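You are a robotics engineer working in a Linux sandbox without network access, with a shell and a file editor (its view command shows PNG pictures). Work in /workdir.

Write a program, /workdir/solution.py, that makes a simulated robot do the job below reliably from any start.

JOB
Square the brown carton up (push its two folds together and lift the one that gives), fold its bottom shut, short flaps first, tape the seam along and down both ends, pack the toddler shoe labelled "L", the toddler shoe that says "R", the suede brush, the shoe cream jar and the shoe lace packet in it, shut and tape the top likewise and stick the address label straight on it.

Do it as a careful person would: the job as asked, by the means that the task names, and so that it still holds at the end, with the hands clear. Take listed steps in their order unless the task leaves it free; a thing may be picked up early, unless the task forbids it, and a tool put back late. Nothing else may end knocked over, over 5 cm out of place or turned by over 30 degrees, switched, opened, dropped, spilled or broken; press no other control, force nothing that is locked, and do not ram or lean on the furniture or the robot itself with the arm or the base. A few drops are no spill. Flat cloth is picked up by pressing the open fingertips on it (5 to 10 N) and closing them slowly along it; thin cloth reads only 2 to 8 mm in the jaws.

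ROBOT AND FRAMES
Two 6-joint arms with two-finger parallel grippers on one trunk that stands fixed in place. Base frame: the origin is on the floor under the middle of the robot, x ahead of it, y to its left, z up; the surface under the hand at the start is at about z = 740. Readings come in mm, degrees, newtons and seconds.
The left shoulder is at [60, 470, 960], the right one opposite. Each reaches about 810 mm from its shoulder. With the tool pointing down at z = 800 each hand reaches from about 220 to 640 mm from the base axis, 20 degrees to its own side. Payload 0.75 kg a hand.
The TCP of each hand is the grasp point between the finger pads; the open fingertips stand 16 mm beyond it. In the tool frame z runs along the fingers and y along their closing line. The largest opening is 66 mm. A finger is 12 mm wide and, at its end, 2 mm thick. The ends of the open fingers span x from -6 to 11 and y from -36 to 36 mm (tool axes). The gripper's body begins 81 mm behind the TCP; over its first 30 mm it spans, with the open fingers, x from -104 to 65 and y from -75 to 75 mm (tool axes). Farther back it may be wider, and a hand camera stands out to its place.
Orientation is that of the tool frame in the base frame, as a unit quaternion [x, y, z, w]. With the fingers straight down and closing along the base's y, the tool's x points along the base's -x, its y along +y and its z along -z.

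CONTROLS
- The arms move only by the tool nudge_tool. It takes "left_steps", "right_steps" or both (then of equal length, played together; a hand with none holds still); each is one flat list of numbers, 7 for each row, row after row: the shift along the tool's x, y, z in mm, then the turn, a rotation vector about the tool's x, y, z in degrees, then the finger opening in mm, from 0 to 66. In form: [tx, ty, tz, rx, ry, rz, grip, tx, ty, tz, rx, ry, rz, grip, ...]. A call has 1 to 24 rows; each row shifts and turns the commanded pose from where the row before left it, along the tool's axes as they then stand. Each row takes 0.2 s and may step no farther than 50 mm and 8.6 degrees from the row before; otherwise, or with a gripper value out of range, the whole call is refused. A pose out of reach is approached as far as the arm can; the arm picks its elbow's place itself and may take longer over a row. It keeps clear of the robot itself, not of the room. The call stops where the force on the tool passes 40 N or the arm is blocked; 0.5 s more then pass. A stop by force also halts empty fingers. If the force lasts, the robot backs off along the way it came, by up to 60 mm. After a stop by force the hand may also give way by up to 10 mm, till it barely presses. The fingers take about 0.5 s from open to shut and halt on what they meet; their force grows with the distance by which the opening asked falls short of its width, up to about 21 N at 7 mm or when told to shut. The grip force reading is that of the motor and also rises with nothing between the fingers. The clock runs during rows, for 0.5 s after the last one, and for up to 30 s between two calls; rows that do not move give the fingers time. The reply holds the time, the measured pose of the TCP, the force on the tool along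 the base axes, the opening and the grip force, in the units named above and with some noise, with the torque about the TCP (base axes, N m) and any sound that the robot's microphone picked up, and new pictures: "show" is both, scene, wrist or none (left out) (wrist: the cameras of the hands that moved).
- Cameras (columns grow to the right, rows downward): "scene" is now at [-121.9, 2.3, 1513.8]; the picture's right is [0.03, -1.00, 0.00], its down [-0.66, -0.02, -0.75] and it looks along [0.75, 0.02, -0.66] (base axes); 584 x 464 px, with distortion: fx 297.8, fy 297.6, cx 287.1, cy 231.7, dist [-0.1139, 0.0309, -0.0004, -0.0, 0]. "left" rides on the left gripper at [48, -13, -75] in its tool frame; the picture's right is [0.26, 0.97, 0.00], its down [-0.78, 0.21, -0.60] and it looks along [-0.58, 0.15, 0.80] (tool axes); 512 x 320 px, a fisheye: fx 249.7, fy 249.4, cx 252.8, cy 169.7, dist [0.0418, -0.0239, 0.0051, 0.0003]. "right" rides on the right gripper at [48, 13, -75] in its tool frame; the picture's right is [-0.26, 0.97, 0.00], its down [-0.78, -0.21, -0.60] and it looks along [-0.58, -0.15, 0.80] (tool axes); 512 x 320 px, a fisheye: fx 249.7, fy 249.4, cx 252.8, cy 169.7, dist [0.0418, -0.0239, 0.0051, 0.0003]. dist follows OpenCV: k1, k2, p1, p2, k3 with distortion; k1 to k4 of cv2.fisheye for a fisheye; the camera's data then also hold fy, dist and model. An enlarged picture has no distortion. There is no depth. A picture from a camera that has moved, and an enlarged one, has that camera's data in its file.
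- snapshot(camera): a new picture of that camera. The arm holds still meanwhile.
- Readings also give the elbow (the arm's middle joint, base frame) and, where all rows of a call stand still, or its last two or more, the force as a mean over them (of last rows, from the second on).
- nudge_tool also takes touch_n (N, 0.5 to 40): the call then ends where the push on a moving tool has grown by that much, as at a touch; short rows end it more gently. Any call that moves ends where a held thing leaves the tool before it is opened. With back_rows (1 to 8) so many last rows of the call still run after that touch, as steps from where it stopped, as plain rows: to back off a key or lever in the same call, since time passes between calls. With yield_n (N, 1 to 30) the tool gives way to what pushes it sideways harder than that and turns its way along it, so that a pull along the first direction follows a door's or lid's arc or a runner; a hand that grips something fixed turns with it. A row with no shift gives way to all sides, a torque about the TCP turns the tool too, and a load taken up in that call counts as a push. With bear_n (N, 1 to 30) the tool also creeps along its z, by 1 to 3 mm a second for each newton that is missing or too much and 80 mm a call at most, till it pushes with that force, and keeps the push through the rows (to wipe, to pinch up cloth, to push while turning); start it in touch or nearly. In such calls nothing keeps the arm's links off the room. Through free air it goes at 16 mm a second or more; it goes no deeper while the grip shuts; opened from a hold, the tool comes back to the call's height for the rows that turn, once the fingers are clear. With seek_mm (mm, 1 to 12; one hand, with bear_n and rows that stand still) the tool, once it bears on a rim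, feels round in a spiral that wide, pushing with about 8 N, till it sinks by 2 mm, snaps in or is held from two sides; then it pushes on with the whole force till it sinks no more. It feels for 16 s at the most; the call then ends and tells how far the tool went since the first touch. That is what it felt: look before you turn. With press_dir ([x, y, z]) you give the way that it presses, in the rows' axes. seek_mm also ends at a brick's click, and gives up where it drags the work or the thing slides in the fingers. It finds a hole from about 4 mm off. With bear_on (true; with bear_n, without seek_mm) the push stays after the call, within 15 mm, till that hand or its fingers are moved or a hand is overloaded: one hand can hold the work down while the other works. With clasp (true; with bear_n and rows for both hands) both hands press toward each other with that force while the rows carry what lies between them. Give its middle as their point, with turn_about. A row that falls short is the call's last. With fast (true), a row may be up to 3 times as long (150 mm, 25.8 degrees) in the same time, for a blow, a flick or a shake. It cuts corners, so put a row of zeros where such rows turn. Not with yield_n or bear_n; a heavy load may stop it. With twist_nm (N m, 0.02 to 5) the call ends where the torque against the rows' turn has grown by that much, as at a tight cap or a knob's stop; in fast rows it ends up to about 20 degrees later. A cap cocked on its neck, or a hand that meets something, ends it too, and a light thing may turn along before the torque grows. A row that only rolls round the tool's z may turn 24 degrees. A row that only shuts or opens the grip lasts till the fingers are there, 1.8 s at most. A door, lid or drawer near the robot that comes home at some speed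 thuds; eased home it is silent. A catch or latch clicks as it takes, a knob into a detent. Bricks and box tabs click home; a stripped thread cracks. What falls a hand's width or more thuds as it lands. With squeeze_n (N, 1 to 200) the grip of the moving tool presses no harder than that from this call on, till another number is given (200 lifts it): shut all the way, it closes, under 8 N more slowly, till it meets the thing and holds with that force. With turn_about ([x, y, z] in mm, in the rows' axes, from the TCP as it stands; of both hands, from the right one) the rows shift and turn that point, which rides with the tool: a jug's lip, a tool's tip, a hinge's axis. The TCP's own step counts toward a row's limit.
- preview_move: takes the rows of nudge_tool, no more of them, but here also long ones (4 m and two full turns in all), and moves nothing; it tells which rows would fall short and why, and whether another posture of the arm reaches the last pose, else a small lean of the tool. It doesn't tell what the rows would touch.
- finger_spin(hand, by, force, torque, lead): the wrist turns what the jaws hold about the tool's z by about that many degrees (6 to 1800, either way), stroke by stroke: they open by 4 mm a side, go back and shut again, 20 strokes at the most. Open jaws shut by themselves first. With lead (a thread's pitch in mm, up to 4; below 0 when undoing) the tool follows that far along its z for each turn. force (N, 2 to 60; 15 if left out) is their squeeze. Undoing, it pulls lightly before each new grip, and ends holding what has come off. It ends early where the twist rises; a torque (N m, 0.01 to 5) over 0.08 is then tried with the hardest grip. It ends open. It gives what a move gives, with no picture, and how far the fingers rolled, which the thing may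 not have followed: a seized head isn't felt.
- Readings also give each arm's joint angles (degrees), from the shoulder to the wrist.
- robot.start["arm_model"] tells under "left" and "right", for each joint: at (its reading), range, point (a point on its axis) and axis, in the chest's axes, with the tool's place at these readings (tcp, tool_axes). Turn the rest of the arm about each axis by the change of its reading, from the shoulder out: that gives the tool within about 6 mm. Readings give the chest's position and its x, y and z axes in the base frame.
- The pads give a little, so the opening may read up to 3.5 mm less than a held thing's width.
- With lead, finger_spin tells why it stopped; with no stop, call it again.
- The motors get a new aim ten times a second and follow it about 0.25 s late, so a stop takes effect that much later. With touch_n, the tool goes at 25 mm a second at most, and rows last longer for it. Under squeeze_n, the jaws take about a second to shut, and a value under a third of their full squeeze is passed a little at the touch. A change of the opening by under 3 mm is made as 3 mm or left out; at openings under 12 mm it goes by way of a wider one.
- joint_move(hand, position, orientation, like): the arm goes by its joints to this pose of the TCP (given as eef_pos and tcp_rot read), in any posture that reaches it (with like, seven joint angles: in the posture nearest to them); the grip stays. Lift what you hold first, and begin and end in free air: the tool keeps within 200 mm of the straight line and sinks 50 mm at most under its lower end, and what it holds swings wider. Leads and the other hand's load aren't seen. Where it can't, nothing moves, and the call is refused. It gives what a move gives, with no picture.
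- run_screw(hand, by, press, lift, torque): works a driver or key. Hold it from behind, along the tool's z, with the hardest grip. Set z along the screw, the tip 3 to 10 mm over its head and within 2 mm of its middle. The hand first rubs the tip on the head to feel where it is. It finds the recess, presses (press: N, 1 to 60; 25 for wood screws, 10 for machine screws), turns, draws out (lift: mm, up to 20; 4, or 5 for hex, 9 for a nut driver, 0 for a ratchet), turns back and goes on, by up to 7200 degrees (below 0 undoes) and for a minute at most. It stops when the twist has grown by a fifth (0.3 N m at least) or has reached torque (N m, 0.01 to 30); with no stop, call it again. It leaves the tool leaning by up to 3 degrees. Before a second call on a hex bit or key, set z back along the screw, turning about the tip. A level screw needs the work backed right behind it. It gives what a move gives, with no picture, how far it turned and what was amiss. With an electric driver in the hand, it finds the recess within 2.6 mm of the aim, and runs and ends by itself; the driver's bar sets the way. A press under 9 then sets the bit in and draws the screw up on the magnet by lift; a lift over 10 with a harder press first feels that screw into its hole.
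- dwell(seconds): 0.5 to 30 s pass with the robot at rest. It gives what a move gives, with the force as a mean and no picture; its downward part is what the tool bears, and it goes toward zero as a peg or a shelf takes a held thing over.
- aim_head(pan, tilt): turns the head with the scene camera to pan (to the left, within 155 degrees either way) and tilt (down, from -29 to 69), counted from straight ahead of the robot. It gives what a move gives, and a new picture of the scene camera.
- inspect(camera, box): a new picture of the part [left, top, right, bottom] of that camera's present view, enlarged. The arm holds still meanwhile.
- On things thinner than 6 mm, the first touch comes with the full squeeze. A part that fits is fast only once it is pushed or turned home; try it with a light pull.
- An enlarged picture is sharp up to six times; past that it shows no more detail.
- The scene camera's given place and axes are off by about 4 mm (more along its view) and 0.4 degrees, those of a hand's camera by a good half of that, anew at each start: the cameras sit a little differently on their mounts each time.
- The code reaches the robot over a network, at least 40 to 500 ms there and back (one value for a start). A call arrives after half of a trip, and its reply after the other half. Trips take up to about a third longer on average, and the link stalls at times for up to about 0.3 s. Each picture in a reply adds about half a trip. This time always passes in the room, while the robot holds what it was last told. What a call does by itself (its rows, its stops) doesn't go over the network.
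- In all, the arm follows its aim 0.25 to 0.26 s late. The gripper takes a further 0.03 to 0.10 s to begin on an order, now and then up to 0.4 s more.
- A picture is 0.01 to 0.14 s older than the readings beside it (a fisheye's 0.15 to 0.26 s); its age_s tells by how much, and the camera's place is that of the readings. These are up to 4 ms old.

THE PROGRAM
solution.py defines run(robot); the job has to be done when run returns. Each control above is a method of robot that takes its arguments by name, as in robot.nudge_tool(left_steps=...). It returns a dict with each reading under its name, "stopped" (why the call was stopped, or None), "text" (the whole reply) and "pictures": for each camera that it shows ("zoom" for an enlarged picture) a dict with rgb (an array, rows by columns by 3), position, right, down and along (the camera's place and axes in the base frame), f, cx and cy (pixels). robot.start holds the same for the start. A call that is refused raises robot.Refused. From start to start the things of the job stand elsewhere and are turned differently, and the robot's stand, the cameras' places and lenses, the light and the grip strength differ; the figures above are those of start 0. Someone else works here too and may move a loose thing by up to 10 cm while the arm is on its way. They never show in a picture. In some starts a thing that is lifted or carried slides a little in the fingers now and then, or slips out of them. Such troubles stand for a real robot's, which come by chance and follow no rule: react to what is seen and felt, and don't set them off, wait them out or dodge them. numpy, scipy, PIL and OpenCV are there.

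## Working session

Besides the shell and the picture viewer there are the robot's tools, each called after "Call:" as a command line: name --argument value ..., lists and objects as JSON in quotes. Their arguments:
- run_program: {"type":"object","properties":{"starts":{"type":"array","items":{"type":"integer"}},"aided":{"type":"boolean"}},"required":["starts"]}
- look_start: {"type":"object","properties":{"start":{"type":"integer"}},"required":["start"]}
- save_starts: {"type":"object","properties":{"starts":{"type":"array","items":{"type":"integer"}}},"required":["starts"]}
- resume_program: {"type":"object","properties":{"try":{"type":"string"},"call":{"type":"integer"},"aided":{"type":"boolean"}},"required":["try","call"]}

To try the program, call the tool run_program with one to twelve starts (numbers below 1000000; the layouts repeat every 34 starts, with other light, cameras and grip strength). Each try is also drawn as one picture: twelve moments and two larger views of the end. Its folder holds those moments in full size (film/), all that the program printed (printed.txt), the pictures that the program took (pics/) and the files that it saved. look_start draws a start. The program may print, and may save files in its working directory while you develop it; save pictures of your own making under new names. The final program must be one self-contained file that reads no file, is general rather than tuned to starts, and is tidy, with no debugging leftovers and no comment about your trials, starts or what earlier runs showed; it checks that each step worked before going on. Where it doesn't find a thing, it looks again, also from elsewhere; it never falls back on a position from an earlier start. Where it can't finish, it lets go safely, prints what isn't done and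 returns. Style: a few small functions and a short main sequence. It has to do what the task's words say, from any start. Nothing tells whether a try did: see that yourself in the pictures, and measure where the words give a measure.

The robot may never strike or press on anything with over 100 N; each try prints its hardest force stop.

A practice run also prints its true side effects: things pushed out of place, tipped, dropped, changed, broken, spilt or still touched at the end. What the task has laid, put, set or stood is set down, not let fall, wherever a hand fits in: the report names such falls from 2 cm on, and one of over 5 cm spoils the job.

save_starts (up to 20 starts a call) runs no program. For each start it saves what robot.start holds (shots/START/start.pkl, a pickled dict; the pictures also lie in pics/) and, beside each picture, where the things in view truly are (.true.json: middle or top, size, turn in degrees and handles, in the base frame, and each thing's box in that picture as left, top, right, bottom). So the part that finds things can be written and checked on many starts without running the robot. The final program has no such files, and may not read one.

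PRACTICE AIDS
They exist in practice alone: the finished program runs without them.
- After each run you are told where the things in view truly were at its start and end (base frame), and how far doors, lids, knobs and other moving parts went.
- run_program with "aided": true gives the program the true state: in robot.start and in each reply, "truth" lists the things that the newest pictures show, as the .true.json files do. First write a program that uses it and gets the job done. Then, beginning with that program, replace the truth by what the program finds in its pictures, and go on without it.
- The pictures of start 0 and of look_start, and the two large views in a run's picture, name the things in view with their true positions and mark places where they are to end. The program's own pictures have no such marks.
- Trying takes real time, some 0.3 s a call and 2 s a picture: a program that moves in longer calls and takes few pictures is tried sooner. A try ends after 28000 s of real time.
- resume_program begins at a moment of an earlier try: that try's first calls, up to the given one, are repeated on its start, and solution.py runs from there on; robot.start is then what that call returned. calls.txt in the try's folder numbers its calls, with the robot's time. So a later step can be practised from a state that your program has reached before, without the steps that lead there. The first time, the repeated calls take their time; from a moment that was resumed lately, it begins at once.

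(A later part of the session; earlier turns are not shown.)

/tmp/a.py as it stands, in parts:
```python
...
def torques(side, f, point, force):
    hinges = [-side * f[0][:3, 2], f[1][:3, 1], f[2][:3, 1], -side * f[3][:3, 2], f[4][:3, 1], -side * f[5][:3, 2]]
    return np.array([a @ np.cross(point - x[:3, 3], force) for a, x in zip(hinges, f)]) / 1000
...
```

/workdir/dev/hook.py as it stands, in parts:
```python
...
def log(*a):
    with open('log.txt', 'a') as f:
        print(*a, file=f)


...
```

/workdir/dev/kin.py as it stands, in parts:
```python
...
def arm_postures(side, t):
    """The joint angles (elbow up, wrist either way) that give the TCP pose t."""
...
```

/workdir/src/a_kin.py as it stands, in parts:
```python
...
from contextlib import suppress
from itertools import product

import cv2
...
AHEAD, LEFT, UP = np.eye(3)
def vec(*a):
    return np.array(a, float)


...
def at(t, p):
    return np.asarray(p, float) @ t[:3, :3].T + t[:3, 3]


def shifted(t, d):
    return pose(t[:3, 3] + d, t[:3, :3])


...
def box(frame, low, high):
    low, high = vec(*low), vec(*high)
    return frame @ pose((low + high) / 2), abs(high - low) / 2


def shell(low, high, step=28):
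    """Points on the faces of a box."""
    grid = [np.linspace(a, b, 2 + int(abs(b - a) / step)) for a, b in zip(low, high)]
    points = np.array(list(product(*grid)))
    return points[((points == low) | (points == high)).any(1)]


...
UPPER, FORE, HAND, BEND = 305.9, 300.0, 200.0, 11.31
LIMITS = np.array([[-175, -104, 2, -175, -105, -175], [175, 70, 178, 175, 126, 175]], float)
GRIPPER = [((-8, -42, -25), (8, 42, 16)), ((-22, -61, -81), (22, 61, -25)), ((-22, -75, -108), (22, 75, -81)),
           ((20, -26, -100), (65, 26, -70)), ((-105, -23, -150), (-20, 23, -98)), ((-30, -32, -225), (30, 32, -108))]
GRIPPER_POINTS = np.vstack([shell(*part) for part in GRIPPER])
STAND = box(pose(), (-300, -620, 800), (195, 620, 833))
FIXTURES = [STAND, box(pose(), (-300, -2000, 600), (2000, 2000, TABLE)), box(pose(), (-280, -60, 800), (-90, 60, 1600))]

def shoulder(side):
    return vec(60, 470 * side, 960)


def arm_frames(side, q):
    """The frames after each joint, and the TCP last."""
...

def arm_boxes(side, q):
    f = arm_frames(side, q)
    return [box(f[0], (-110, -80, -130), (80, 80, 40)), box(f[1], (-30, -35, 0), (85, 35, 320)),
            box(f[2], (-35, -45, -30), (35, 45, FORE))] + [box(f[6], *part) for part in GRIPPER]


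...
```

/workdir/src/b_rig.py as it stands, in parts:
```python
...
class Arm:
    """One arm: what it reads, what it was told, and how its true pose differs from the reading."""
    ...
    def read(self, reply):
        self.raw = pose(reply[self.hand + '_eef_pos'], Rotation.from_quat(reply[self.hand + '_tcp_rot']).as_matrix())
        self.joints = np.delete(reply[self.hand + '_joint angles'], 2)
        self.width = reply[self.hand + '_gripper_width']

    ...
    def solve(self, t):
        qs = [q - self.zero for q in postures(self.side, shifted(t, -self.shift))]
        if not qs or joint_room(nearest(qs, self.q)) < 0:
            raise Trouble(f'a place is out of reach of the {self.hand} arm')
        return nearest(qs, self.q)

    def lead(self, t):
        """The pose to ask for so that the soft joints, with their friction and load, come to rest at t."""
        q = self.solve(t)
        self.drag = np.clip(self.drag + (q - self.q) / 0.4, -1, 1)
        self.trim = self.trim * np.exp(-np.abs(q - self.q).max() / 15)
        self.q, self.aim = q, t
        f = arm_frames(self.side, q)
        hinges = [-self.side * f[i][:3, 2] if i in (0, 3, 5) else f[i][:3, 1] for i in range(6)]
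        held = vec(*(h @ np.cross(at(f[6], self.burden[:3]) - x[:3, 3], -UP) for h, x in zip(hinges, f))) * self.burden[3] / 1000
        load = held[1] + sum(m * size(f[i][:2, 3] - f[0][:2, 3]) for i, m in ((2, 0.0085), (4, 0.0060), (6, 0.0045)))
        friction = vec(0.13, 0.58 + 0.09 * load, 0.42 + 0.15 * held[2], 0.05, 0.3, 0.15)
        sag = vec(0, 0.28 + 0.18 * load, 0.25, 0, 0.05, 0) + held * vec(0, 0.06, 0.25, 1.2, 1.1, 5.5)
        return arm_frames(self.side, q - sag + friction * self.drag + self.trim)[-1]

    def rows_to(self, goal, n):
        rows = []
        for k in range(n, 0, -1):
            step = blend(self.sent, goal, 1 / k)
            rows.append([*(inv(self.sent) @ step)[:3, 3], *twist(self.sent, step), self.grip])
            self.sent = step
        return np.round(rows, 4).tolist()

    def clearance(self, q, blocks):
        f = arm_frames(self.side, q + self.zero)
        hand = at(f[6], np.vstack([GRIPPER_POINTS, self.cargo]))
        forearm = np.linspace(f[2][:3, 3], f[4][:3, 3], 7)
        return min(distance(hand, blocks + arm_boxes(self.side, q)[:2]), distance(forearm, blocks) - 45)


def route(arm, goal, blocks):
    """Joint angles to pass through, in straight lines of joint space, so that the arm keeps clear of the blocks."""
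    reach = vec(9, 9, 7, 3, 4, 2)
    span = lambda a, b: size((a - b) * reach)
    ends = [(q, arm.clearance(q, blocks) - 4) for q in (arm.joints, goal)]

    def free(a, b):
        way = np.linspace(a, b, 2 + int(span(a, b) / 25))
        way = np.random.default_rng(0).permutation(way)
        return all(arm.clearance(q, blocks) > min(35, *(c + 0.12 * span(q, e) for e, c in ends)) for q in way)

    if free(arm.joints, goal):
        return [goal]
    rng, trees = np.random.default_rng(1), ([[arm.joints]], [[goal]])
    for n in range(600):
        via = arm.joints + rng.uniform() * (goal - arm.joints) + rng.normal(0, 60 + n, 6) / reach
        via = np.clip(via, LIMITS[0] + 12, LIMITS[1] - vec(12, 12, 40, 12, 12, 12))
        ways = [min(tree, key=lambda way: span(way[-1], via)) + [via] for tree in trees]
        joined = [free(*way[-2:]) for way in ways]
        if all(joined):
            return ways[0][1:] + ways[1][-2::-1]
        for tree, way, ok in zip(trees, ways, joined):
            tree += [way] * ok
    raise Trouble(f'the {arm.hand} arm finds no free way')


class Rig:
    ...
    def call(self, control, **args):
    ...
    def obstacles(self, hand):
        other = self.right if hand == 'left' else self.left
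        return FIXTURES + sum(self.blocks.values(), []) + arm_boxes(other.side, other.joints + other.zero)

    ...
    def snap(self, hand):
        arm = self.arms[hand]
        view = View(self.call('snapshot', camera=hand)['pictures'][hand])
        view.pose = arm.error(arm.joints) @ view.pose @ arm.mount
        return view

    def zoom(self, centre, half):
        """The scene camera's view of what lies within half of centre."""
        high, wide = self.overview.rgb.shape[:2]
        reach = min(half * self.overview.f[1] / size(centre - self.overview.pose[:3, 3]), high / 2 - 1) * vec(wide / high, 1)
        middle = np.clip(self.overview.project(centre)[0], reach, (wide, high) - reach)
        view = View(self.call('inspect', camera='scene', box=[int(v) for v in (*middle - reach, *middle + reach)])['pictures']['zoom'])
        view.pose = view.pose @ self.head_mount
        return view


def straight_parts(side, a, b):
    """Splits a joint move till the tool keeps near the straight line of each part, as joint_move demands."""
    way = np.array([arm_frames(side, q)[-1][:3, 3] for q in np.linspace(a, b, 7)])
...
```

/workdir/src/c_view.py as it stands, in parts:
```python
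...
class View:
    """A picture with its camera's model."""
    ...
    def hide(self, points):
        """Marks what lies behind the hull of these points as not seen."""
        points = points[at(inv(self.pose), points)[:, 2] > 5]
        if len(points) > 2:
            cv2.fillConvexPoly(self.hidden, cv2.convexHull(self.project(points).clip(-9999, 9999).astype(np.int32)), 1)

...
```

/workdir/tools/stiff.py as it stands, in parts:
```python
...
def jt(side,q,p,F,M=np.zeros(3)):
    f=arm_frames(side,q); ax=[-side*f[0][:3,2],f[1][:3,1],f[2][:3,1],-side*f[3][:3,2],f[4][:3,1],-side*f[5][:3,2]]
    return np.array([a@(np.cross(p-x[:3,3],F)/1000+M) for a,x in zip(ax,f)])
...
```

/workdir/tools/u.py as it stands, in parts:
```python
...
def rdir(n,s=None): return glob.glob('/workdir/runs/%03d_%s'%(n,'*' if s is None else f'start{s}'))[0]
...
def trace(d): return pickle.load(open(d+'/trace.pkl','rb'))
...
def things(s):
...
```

```bash
cd /workdir && for r in 047 052 055 056; do echo "#### $r"; grep "def main" -A30 runs/${r}_start12/solution.py | grep -v "^STATE\|^FROM" | cut -c1-220; done; cat runs/047_start12/log.txt | cut -c1-170 | head -50
```

```text
#### 047
def main(g):
    W = true_standing(g, standing(378, -26, 63))
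    fold_left_long(g, W)
    g.move(right=shifted(g.R.aim, vec(-20, -120, 20)))
    W = true_standing(g, W)
    g.mark('shut')
    take_gun(g, pose((455, -298, 769), turn(UP, 5)), W)
    g.mark('gun')
    tape(g, W)

#### 052
def main(g):
    W = true_standing(g, standing(379, -30, 64)); note(g, W, {k: 90 for k in ('+x', '-x', '+y', '-y')})
    flip(g, W)

#### 055
def main(g):
    W = true_upright(g, standing(380, 10, 63, 54)); note(g, W, {}, {k: 90 for k in ('+x', '-x', '+y', '-y')})
    item = lambda x, y, yaw: pose((x, y, TABLE), turn(UP, yaw))
    pack(g, W, 'packet', item(541, 298, -80), 3, -62, 0, 22)
    W = true_upright(g, W)
    pack(g, W, 'shoe', item(596, 417, -102), 35, 45, -17, 3)
    W = true_upright(g, W); g.tell('shoe', 'brush'); g.zoom(at(W, (0, 0, 0)), 160)
    note(g, W, {}, {k: 90 for k in ('+x', '-x', '+y', '-y')})
    g.mark('packed')
    push_shorts(g, W)
    g.mark('shorts')
    W = true_upright(g, W); note(g, W, {'+y': 70, '-y': 70}, {k: 90 for k in ('+x', '-x', '+y', '-y')})
    fold_right_long(g, W)
    g.mark('one')
    W = true_upright(g, W)
    fold_left_long(g, W)

#### 056
def main(g):
    W = true_upright(g, standing(380, 10, 63, 54))
    note(g, W, {}, {k: 90 for k in ('+x', '-x', '+y', '-y')})
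    push_shorts(g, W)
    g.mark('shorts')
    W = true_upright(g, W); note(g, W, {'+y': 70, '-y': 70}, {k: 90 for k in ('+x', '-x', '+y', '-y')})
    fold_right_long(g, W)
    g.mark('one')
    W = true_upright(g, W)
    fold_left_long(g, W)

     95  192.0 Fb=48 Kb=-1 Kw=92 Lb=89 Lw=88 Rb=85 Rw=88 [333, -106, 876] y-28 t90 inside[374, -29, 921] y-28 tNone
   room left [19, 37] from [ 39. -12. 104.   8.  53. -84.] to [  18.   18.   96.  -99.  -86. -113.] end [  43.   33.   95.  -94.  -57. -122.]
#102  r [ 388 -107  998] off [-1.3  0.  -3.4] [-0.1  0.5  0.4] F [-2  1  0] w 0.0 q [ 33  10 100  50  51 -79]
#102  l [ 375   64 1036] off [ 1.2 -1.3  0. ] [-0.2 -0.2  0.2] F [-3  2  1] w 0.0 q [  32   22   98  -94  -77 -116]
#105  l [332 -16 935] off [-0.7 -3.  13.1] [-1.4 -0.1 -0. ] F [-5  7 11] w 0.0 q [  45   31   96  -95  -60 -120]
     105  215.9 Fb=90 Kb=90 Kw=92 Lb=90 Lw=88 Rb=90 Rw=88 [335, -102, 876] y-28 t90 inside[376, -25, 921] y-28 tNone
     108  220.8 Fb=90 Kb=90 Kw=92 Lb=90 Lw=88 Rb=90 [335, -102, 876] y-28 t90 inside[376, -25, 921] y-28 tNone
== mark shut call 108 t 220.8
   yaw 0 7.658362238910428 [[31, 22, 137, -127, 18, -30], [28, 15, 129, -30, 18, -130], [25, 13, 117, -6, 39, -156], [23, 15, 105, 0, 60, -162], [21, 20, 93, 4, 79, -165]
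   yaw -10 9.790268260283938 [[31, 22, 137, -127, 18, -30], [33, 17, 124, -34, 24, -115], [30, 17, 112, -9, 43, -139], [27, 19, 100, 1, 62, -149], [24, 23, 89, 6, 80, -15
   yaw -20 11.908310605746124 [[31, 22, 137, -127, 18, -30], [37, 21, 118, -35, 30, -105], [34, 21, 104, -11, 48, -124], [29, 23, 94, 1, 64, -136], [26, 26, 83, 9, 80, -1
   room right [6, -44] from [ 14.  -5. 111.  50.  67. -91.] to [ 34.   1. 140. -64.  18. -93.] end [ 31.  16.  72.  29.  43. -50.]
   gun 21.8 (array([-2.8,  2.1, -1.4]), array([-3.7,  1.4, -3.1]))
   gun 21.8 (array([-3.3,  1.8, -1.3]), array([-4.7,  3.1, -2.9]))
== mark gun call 118 t 243.8
  # 119 (-165, -50, 8) roller t,s,h [  -2.3 -164.9  -52.9] F [-1.3 -0.8 -0.2] w 21.8 q3 81.4 (array([ 1.3,  2.2, -0.7]), array([ 0.5,  3.5, -0.6]))
  # 123 (-15, 4, 16) roller t,s,h [  3.1 -18.7  12.4] F [10.5 -2.5  0.7] w 21.8 q3 89.6 (array([ 3.8,  1.7, -0.1]), array([2.4, 3. , 2.1]))
     125  262.5 Fb=90 Kb=89 Kt=2 Kw=92 Lb=90 Rb=90 Rw=88 [335, -102, 876] y-28 t90 inside[376, -26, 921] y-28 tNone
== mark half call 125 t 262.5
  # 127 (156, 10, 38) roller t,s,h [  0.3 157.    9.3] F [-8.9 -6.7 -7.7] w 21.8 q3 76.1 (array([5. , 1.5, 0.1]), array([3.3, 1.4, 3.1]))
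  # 128 (156, -18, 58) roller t,s,h [  0.2 155.4 -18.9] F [-8.5 -8.8 -4.9] w 21.8 q3 73.5 (array([ 5. ,  1.4, -1.1]), array([3.9, 2.2, 0.6]))
  # 130 (102, -20, 60) roller t,s,h [ -2.  113.1 -23.9] F [ 8.6 11.8 -5.3] w 25.0 q3 84.9 (array([ 9.3, -8.6,  4.3]), array([ 11.4, -36. ,  16.2]))
  # 132 (102, -60, 60) roller t,s,h [ -0.4 112.7 -64.2] F [0.5 5.9 0. ] w 25.0 q3 87.7 (array([ 9.4, -7.5,  4.2]), array([ 10.6, -34.7,  16.6]))
== mark down call 134 t 283.2
  # 135 (144, -78, 50) roller t,s,h [  0.8 141.6 -75.9] F [ 9.7  8.1 -6.7] w 25.2 q3 85.0 (array([ 9.7, -8.8,  5. ]), array([ 10.9, -38. ,  19.4]))
  # 137 (136, -80, 20) roller t,s,h [  2.  153.8 -69.1] F [ 7.7 10.3  1.1] w 25.0 q3 97.8 (array([ 9.6, -8. ,  5.7]), array([ 11.7, -35.4,  21.1]))
  # 138 (60, 60, 10) roller t,s,h [ 2.5 58.  63.5] F [-0.1  1.3 -8.9] w 22.9 q3 78.3 (array([ 9. , -3.2,  0.6]), array([ 10.7, -15.2,   2.7]))
     139  296.5 Fb=89 Kb=90 Kw=92 Lb=90 Lw=88 Rb=90 Rw=88 [350, -109, 876] y-27 t90 inside[389, -31, 921] y-27 tNone
== mark end call 140 t 298.4
```

```bash
cd /workdir && cat tools/stiff.py; python3 tools/stiff.py 2>&1 | tail -20; sed -n 14,66p dev/base.py
```

```text
import sys; sys.path.insert(0,'/workdir/tools')
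from t import *
np.set_printoptions(precision=3,suppress=True,linewidth=200)
def jt(side,q,p,F,M=np.zeros(3)):
    f=arm_frames(side,q); ax=[-side*f[0][:3,2],f[1][:3,1],f[2][:3,1],-side*f[3][:3,2],f[4][:3,1],-side*f[5][:3,2]]
    return np.array([a@(np.cross(p-x[:3,3],F)/1000+M) for a,x in zip(ax,f)])
def grav(side,q):
    f=arm_frames(side,q); out=np.zeros((5,6))
    pts=[(f[2][:3,3],2),(f[4][:3,3],3),(f[6][:3,3],6),(at(f[6],(100,0,-200)),6),(at(f[2],(100,0,0)),3)]
    for i,(p,k) in enumerate(pts): out[i,:k]=jt(side,q,p,-UP)[:k]
    return out
if __name__=='__main__':
  D=[]
  for n in range(12,44):
    try: T=trace(n)
    except Exception as e: continue
    for t in T:
      if t['name']!='nudge_tool' or t['r']['stopped']: continue
      for h,side in (('left',1),('right',-1)):
        a=t['arm'][h]; q=np.array(a['joints'])
        qs=arm_postures(side,a['sent']); qm=arm_postures(side,a['raw'])
        if not qs or abs(q[4])<15: continue
        qc=min([q+(c-q+180)%360-180 for c in qs],key=lambda c:abs(c-q).sum())
        if np.abs(qc-q).max()>8: continue
        tau=jt(side,q,a['raw'][:3,3],np.array(t['r'][h+'_contact_force']),np.array(t['r'][h+'_wrist_torque']))
        D.append((q-qc,tau,grav(side,q),q))
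  dq=np.array([d[0] for d in D]); tau=np.array([d[1] for d in D]); G=np.array([d[2] for d in D]); print(len(D), q)
  for j in range(6):
    A=np.c_[tau[:,j],G[:,:,j],np.ones(len(D))]
    w=np.ones(len(D))
    for _ in range(8):
        x=np.linalg.lstsq(A*w[:,None],dq[:,j]*w,rcond=1e-6)[0]; r=dq[:,j]-A@x; w=1/np.sqrt(1+(r/0.15)**2)
    print(j+1,x,'sd',dq[:,j].std().round(2),'res',np.median(abs(r)).round(3),np.percentile(abs(r),90).round(3))
899 [ 17.   38.   50.8  50.9  70.3 -35.1]
1 [ 0.301  0.     0.     0.     0.     0.    -0.022] sd 0.58 res 0.16 0.487
2 [ 0.296 -3.839 -1.64   4.996  1.549 -1.219 -0.465] sd 1.27 res 0.426 1.266
3 [ 0.128  0.     3.683  0.088 -1.113 -5.606 -0.737] sd 0.54 res 0.182 0.631
4 [ 0.755 -0.     0.     0.579 -1.4    0.    -0.039] sd 0.65 res 0.213 0.651
5 [0.099 0.    0.    0.951 0.887 0.    0.006] sd 0.41 res 0.258 0.634
6 [ 2.386  0.     0.     0.    -2.504  0.    -0.01 ] sd 0.53 res 0.278 0.771
def torques(side, f, point, force):
    hinges = [-side * f[0][:3, 2], f[1][:3, 1], f[2][:3, 1], -side * f[3][:3, 2], f[4][:3, 1], -side * f[5][:3, 2]]
    return np.array([a @ np.cross(point - x[:3, 3], force) for a, x in zip(hinges, f)]) / 1000


class Arm:
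    def __init__(self, hand, reply):
        self.hand, self.side = hand, SIDE[hand]
        self.zero, self.shift = np.zeros(6), np.zeros(3)
        self.grip = 66.0
        self.read(reply)
        self.sent = self.raw
        self.q = self.joints.copy()
        self.aim = self.raw
        self.drag = np.zeros(6)
        self.trim = np.zeros(6)
        self.burden = np.zeros(4)

    def read(self, r):
        self.raw = pose(r[self.hand + '_eef_pos'], Rot.from_quat(r[self.hand + '_tcp_rot']).as_matrix())
        self.joints = np.delete(r[self.hand + '_joint angles'], 2)
        self.force, self.width = np.array(r[self.hand + '_contact_force']), r[self.hand + '_gripper_width']

    def true(self, q):
        return shifted(arm_frames(self.side, q + self.zero)[-1], self.shift)

    @property
    def tcp(self):
        return self.true(self.joints) @ inv(arm_frames(self.side, self.joints)[-1]) @ self.raw

    def solve(self, t, near=None):
        near = self.q if near is None else near
        qs = [q - self.zero for q in arm_postures(self.side, shifted(t, -self.shift))]
        qs = [near + (q - near + 180) % 360 - 180 for q in qs]
        return min(qs, key=lambda q: np.abs(q - near).sum()) if qs else None

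    def lead(self, t):
        q = self.solve(t)
        if q is None or joint_room(q) < 0:
            raise RuntimeError(f'{self.hand} out of reach {t[:3,3]} {q}')
        self.drag = np.clip(self.drag + (q - self.q) / 0.4, -1, 1)
        self.trim = self.trim * np.exp(-np.abs(q - self.q).max() / 15)
        self.q, self.aim = q, t
        f = arm_frames(self.side, q)
        load = sum(m * np.hypot(*(f[i][:2, 3] - f[0][:2, 3])) for i, m in ((2, 0.0085), (4, 0.0060), (6, 0.0045)))
        held = torques(self.side, f, at(f[6], self.burden[:3]), -UP * self.burden[3])
        load += held[1]
        band = vec(0.13, 0.58 + 0.09 * load, 0.42 + 0.15 * held[2], 0.05, 0.3, 0.15)
        bias = vec(0, -0.28 - 0.18 * load, -0.25, 0, -0.05, 0) - held * vec(0, 0.06, 0.25, 1.2, 1.1, 5.5)
        return arm_frames(self.side, q + bias + band * self.drag + self.trim)[-1]


class Rig:
```

```bash
cd /workdir && cat > tools/stiff2.py <<'EOF'
exec(open('/workdir/tools/stiff.py').read().split("if __name__")[0])
D=[]
for n in range(12,66):
    try: T=trace(n)
    except Exception as e: continue
    for t in T:
      if t['name']!='nudge_tool' or t['r']['stopped']: continue
      for h,side in (('left',1),('right',-1)):
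        a=t['arm'][h]; q=np.array(a['joints'])
        qs=arm_postures(side,a['sent'])
        if not qs or abs(q[4])<15: continue
        qc=min([q+(c-q+180)%360-180 for c in qs],key=lambda c:abs(c-q).sum())
        if np.abs(qc-q).max()>12: continue
        tau=jt(side,q,a['raw'][:3,3],np.array(t['r'][h+'_contact_force']),np.array(t['r'][h+'_wrist_torque']))
        D.append((q-qc,tau,q))
dq=np.array([d[0] for d in D]); tau=np.array([d[1] for d in D]); print(len(D))
for j in range(6):
    o=np.argsort(dq[:,j]); 
    print(j+1,' '.join('%.1f:%.2f'%(np.median(dq[c,j]),np.median(tau[c,j])) for c in (o[:5],o[5:20],o[20:80],o[80:400],o[-400:-80],o[-80:-20],o[-20:-5],o[-5:])))
EOF
python3 tools/stiff2.py
```

```text
1894
1 -4.4:-10.70 -2.6:-6.51 -2.1:-5.53 -0.5:-1.24 0.3:0.05 0.6:0.44 1.1:3.89 1.8:2.92
2 -4.2:-2.96 -2.4:-10.71 -1.6:-9.93 -0.5:-5.35 2.3:1.62 3.3:3.56 3.6:3.68 4.3:3.63
3 -2.2:-5.05 -1.3:-2.32 -0.9:-2.99 -0.3:-1.69 0.7:1.55 1.3:3.22 1.7:2.70 2.4:1.71
4 -3.7:-0.59 -1.8:-1.39 -1.3:-0.68 -0.6:-0.16 0.8:0.97 1.4:1.70 1.8:1.77 2.9:0.31
5 -4.6:-1.91 -1.0:-0.33 -0.8:-1.48 -0.5:-1.33 0.5:0.46 0.8:0.74 1.1:1.53 1.9:-0.33
6 -4.4:-1.43 -2.8:-0.64 -1.3:-0.18 -0.5:-0.01 0.6:0.02 1.1:0.04 1.9:0.11 2.3:-0.02
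```

```bash
cd /workdir
python3 - <<'EOF'
import re
p='src/a_kin.py'; s=open(p).read()
s=s.replace('''GRIPPER = [((-8, -42, -25), (8, 42, 16)), ((-22, -61, -81), (22, 61, -25)), ((-22, -75, -108), (22, 75, -81)),
           ((20, -26, -100), (65, 26, -70)), ((-105, -23, -150), (-20, 23, -98)), ((-30, -32, -225), (30, 32, -108))]
GRIPPER_POINTS = np.vstack([shell(*part) for part in GRIPPER])
''','''GRIPPER = [((-22, -75, -108), (22, 75, -81)), ((20, -26, -100), (65, 26, -70)), ((-105, -23, -150), (-20, 23, -98)),
           ((-30, -32, -225), (30, 32, -108))]
GRIPPER_POINTS = np.vstack([shell(*part) for part in GRIPPER])
''')
s=s.replace('''def shoulder(side):''','''def finger_points(side, width):
    return np.vstack([np.linspace((6 * x, side * (width / 2 + 2 * y), 16), (22 * x, side * (width / 2 + 28 * y), -65), 6)
                      for x in (-1, 1) for y in (0, 1)])


@cache
def hand_points(width):
    return np.vstack([GRIPPER_POINTS, finger_points(1, width), finger_points(-1, width)])


def shoulder(side):''')
s=s.replace('''from itertools import product
''','''from functools import cache
from itertools import product
''')
s=s.replace('''def arm_boxes(side, q):
    f = arm_frames(side, q)
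    return [box(f[0], (-110, -80, -130), (80, 80, 40)), box(f[1], (-30, -35, 0), (85, 35, 320)),
            box(f[2], (-35, -45, -30), (35, 45, FORE))] + [box(f[6], *part) for part in GRIPPER]
''','''def torques(side, frames, where, force):
    """What a force at that place in the tool frame does to each joint, in N m."""
    hinges = [-side * f[:3, 2] if i in (0, 3, 5) else f[:3, 1] for i, f in enumerate(frames[:6])]
    return (hinges * np.cross([at(frames[6], where) - f[:3, 3] for f in frames[:6]], force)).sum(1) / 1000


def arm_boxes(side, q, width=66):
    f = arm_frames(side, q)
    fingers = [((-12, -width / 2 - 12, -25), (12, width / 2 + 12, 16)), ((-22, -width / 2 - 28, -81), (22, width / 2 + 28, -25))]
    return [box(f[0], (-110, -80, -130), (80, 80, 40)), box(f[1], (-30, -35, 0), (85, 35, 320)),
            box(f[2], (-35, -45, -30), (35, 45, FORE))] + [box(f[6], *part) for part in GRIPPER + fingers]
''')
open(p,'w').write(s)
p='src/b_rig.py'; s=open(p).read()
s=s.replace('''        hinges = [-self.side * f[i][:3, 2] if i in (0, 3, 5) else f[i][:3, 1] for i in range(6)]
        held = vec(*(h @ np.cross(at(f[6], self.burden[:3]) - x[:3, 3], -UP) for h, x in zip(hinges, f))) * self.burden[3] / 1000
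''','''        held = torques(self.side, f, self.burden[:3], -UP * self.burden[3])
''')
s=s.replace('''    def rows_to(self''','''    def pushing(self, t, force, where=(0, 0, 16)):
        """The pose to aim at so that the hand, held up at t, pushes with that force."""
        q = self.solve(t) + self.zero
        give = torques(self.side, arm_frames(self.side, q), where, force) * vec(0.4, 0.24, 0.3, 1.1, 0.8, 4.5)
        return shifted(arm_frames(self.side, q + give)[-1], self.shift)

    def rows_to(self''')
s=s.replace("np.vstack([GRIPPER_POINTS, self.cargo])","np.vstack([hand_points(self.grip), self.cargo])")
s=s.replace("via = np.clip(via, LIMITS[0] + 12, LIMITS[1] - vec(12, 12, 40, 12, 12, 12))","via = np.clip(via, LIMITS[0] + vec(12, 12, 43, 12, 12, 12), LIMITS[1] - vec(12, 12, 40, 12, 12, 12))")
s=s.replace("arm_boxes(other.side, other.joints + other.zero)","arm_boxes(other.side, other.joints + other.zero, other.width)")
s=s.replace('''        view = View(self.call('snapshot', camera=hand)['pictures'][hand])
''','''        view = View(self.call('nudge_tool', show='wrist', **{hand + '_steps': [0] * 6 + [arm.grip]})['pictures'][hand])
''')
s=s.replace('''        view.pose = view.pose @ self.head_mount
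        return view
''','''        view.pose = view.pose @ self.head_mount
        for arm in self.arms.values():
            for frame, half in arm_boxes(arm.side, arm.joints + arm.zero, arm.width):
                view.hide(at(frame, shell(-half - 4, half + 4, 999)))
        return view
''')
open(p,'w').write(s)
EOF
grep -n "GRIPPER" src/*.py | cut -c1-150
python3 - <<'EOF'
exec(open('/workdir/tools/u.py').read())
for s in (12,27):
  for t in things(s).values():
    if 'carton' not in t['name']: print({k:v for k,v in t.items() if k not in ('box',)})
  break
import json
print(open(rdir(66,27)+'/log.txt').read()[:1500])
EOF
```

```text
src/a_kin.py:148:GRIPPER = [((-22, -75, -108), (22, 75, -81)), ((20, -26, -100), (65, 26, -70)), ((-105, -23, -150), (-20, 23, -98)),
src/a_kin.py:150:GRIPPER_POINTS = np.vstack([shell(*part) for part in GRIPPER])
src/a_kin.py:162:    return np.vstack([GRIPPER_POINTS, finger_points(1, width), finger_points(-1, width)])
src/a_kin.py:189:            box(f[2], (-35, -45, -30), (35, 45, FORE))] + [box(f[6], *part) for part in GRIPPER + fingers]
{'name': 'toddler shoe', 'centre': [371.0, 385.0, 762.0], 'size': [130.0, 56.0, 44.0], 'yaw': 0.0, 'tilt': 0, 'foot_top_z': [740.0, 784.0]}
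{'name': 'toddler shoe', 'centre': [669.0, 396.0, 762.0], 'size': [130.0, 56.0, 44.0], 'yaw': -71.0, 'tilt': 0, 'foot_top_z': [740.0, 784.0]}
{'name': 'suede brush', 'centre': [504.0, 267.0, 754.0], 'size': [95.0, 34.0, 28.0], 'yaw': -34.0, 'tilt': 0, 'foot_top_z': [740.0, 768.0]}
{'name': 'shoe cream jar', 'centre': [558.0, 453.0, 759.0], 'size': [52.0, 52.0, 38.0], 'yaw': -73.0, 'tilt': 0, 'foot_top_z': [740.0, 778.0]}
{'name': 'shoe lace packet', 'centre': [606.0, 263.0, 751.0], 'size': [75.0, 40.0, 22.0], 'yaw': -88.0, 'tilt': 0, 'foot_top_z': [740.0, 762.0]}
{'name': 'address label', 'centre': [511.0, -450.0, 815.0], 'size': [76.0, 114.0, 0.0], 'yaw': -90.0, 'tilt': 0, 'foot_top_z': [814.0, 816.0]}
{'name': 'red tape gun', 'centre': [455.0, -298.0, 769.0], 'size': [307.0, 125.0, 58.0], 'yaw': 5.0, 'tilt': 0, 'foot_top_z': [740.0, 798.0], 'handles': [[363.0, -323.0, 769.0]]}
  #8  l [267 150 896] off [ 0.2  0.8 -0.1] dq [-0.1  0.1  0.1 -0.  -0.1  0.2] w 66.0 q [ 57  11 109   0  58   2]
  #10  l [350 193 874] off [-0.4  0.4 -4.2] dq [ 0.1  0.8 -0.2 -0.5 -0.1  0.4] w 66.0 q [  36   11  116   22   42 -134]
  #12  l [298 187 887] off [0.4 0.2 0.7] dq [ 0.   0.  -0.  -2.  -0.1  2.5] w 66.0 q [ 52  -3 140 -42   7 -92]
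  #14  l [239  84 887] off [ 0.   1.2 -0.5] dq [-0.   0.1  0.   0.1  0.1 -0.2] w 66.0 q [ 72  13 110 -21  45 130]
  #18  l [269 144 899] off [-0.2 -1.5  1.1] dq [ 0.   0.2 -0.4  0.1  0.4 -0.3] w 66.0 q [ 54  -2 136  38  12  93]
  #21 toddler shoe l [307 437 844] off [ 0.3 -1.3  0.9] dq [ 0.1 -0.1 -0.   0.3 -0.1 -0. ] w 66.0 q [  7  -4 141   0  40   2]
  #24 toddler shoe l [364 354 843] off [ 0.7 -1.   0.6] dq [-0.   0.1 -0.3  0.4  0.1 -0.3] w 66.0 q [ 21   8 126   0  45   1]
  #27 suede brush l [410 529 837] off [ 1.6 -1.3  2.3] dq [ 0.2 -0.3 -0.1  0.2 -0.1 -0.2] w 66.0 q [-10  13 120   0  45   1]
  #31 shoe cream jar l [540 267 840] off [-1.7  0.5 -0. ] dq [-0.  -0.   0.2  0.2  0.1 -0.2] w 66.0 q [23 40 72  0 66  0]
  #34 shoe lace packet l [592 414 832] off [ 0.7 -0.7 -0.1] dq [-0.1  0.2 -0.4  0.4  0.1 -0.3] w 66.0 q [ 6 43 68  0 67  0]
  #37  r [288 -14 896] off [ 0.3  0.3 -0.2] dq [-0.   0.1  0.   0.1 -0.3 -0.1] w 66.0 q [63 33 73  0 72  2]
  #39  r [376 -48 880] off [ 0.1 -0.5  1.8] dq [ 0.1 -0.2  0.  -0.6 -0.1  0.4] w 66.0 q [  48   30   84   17   52 -122]
  #41  r [324 -48 888] off [ 0.4 -0.   1.1] dq [-0.  -0.  -0.2 -0.4  0.   0.7
```

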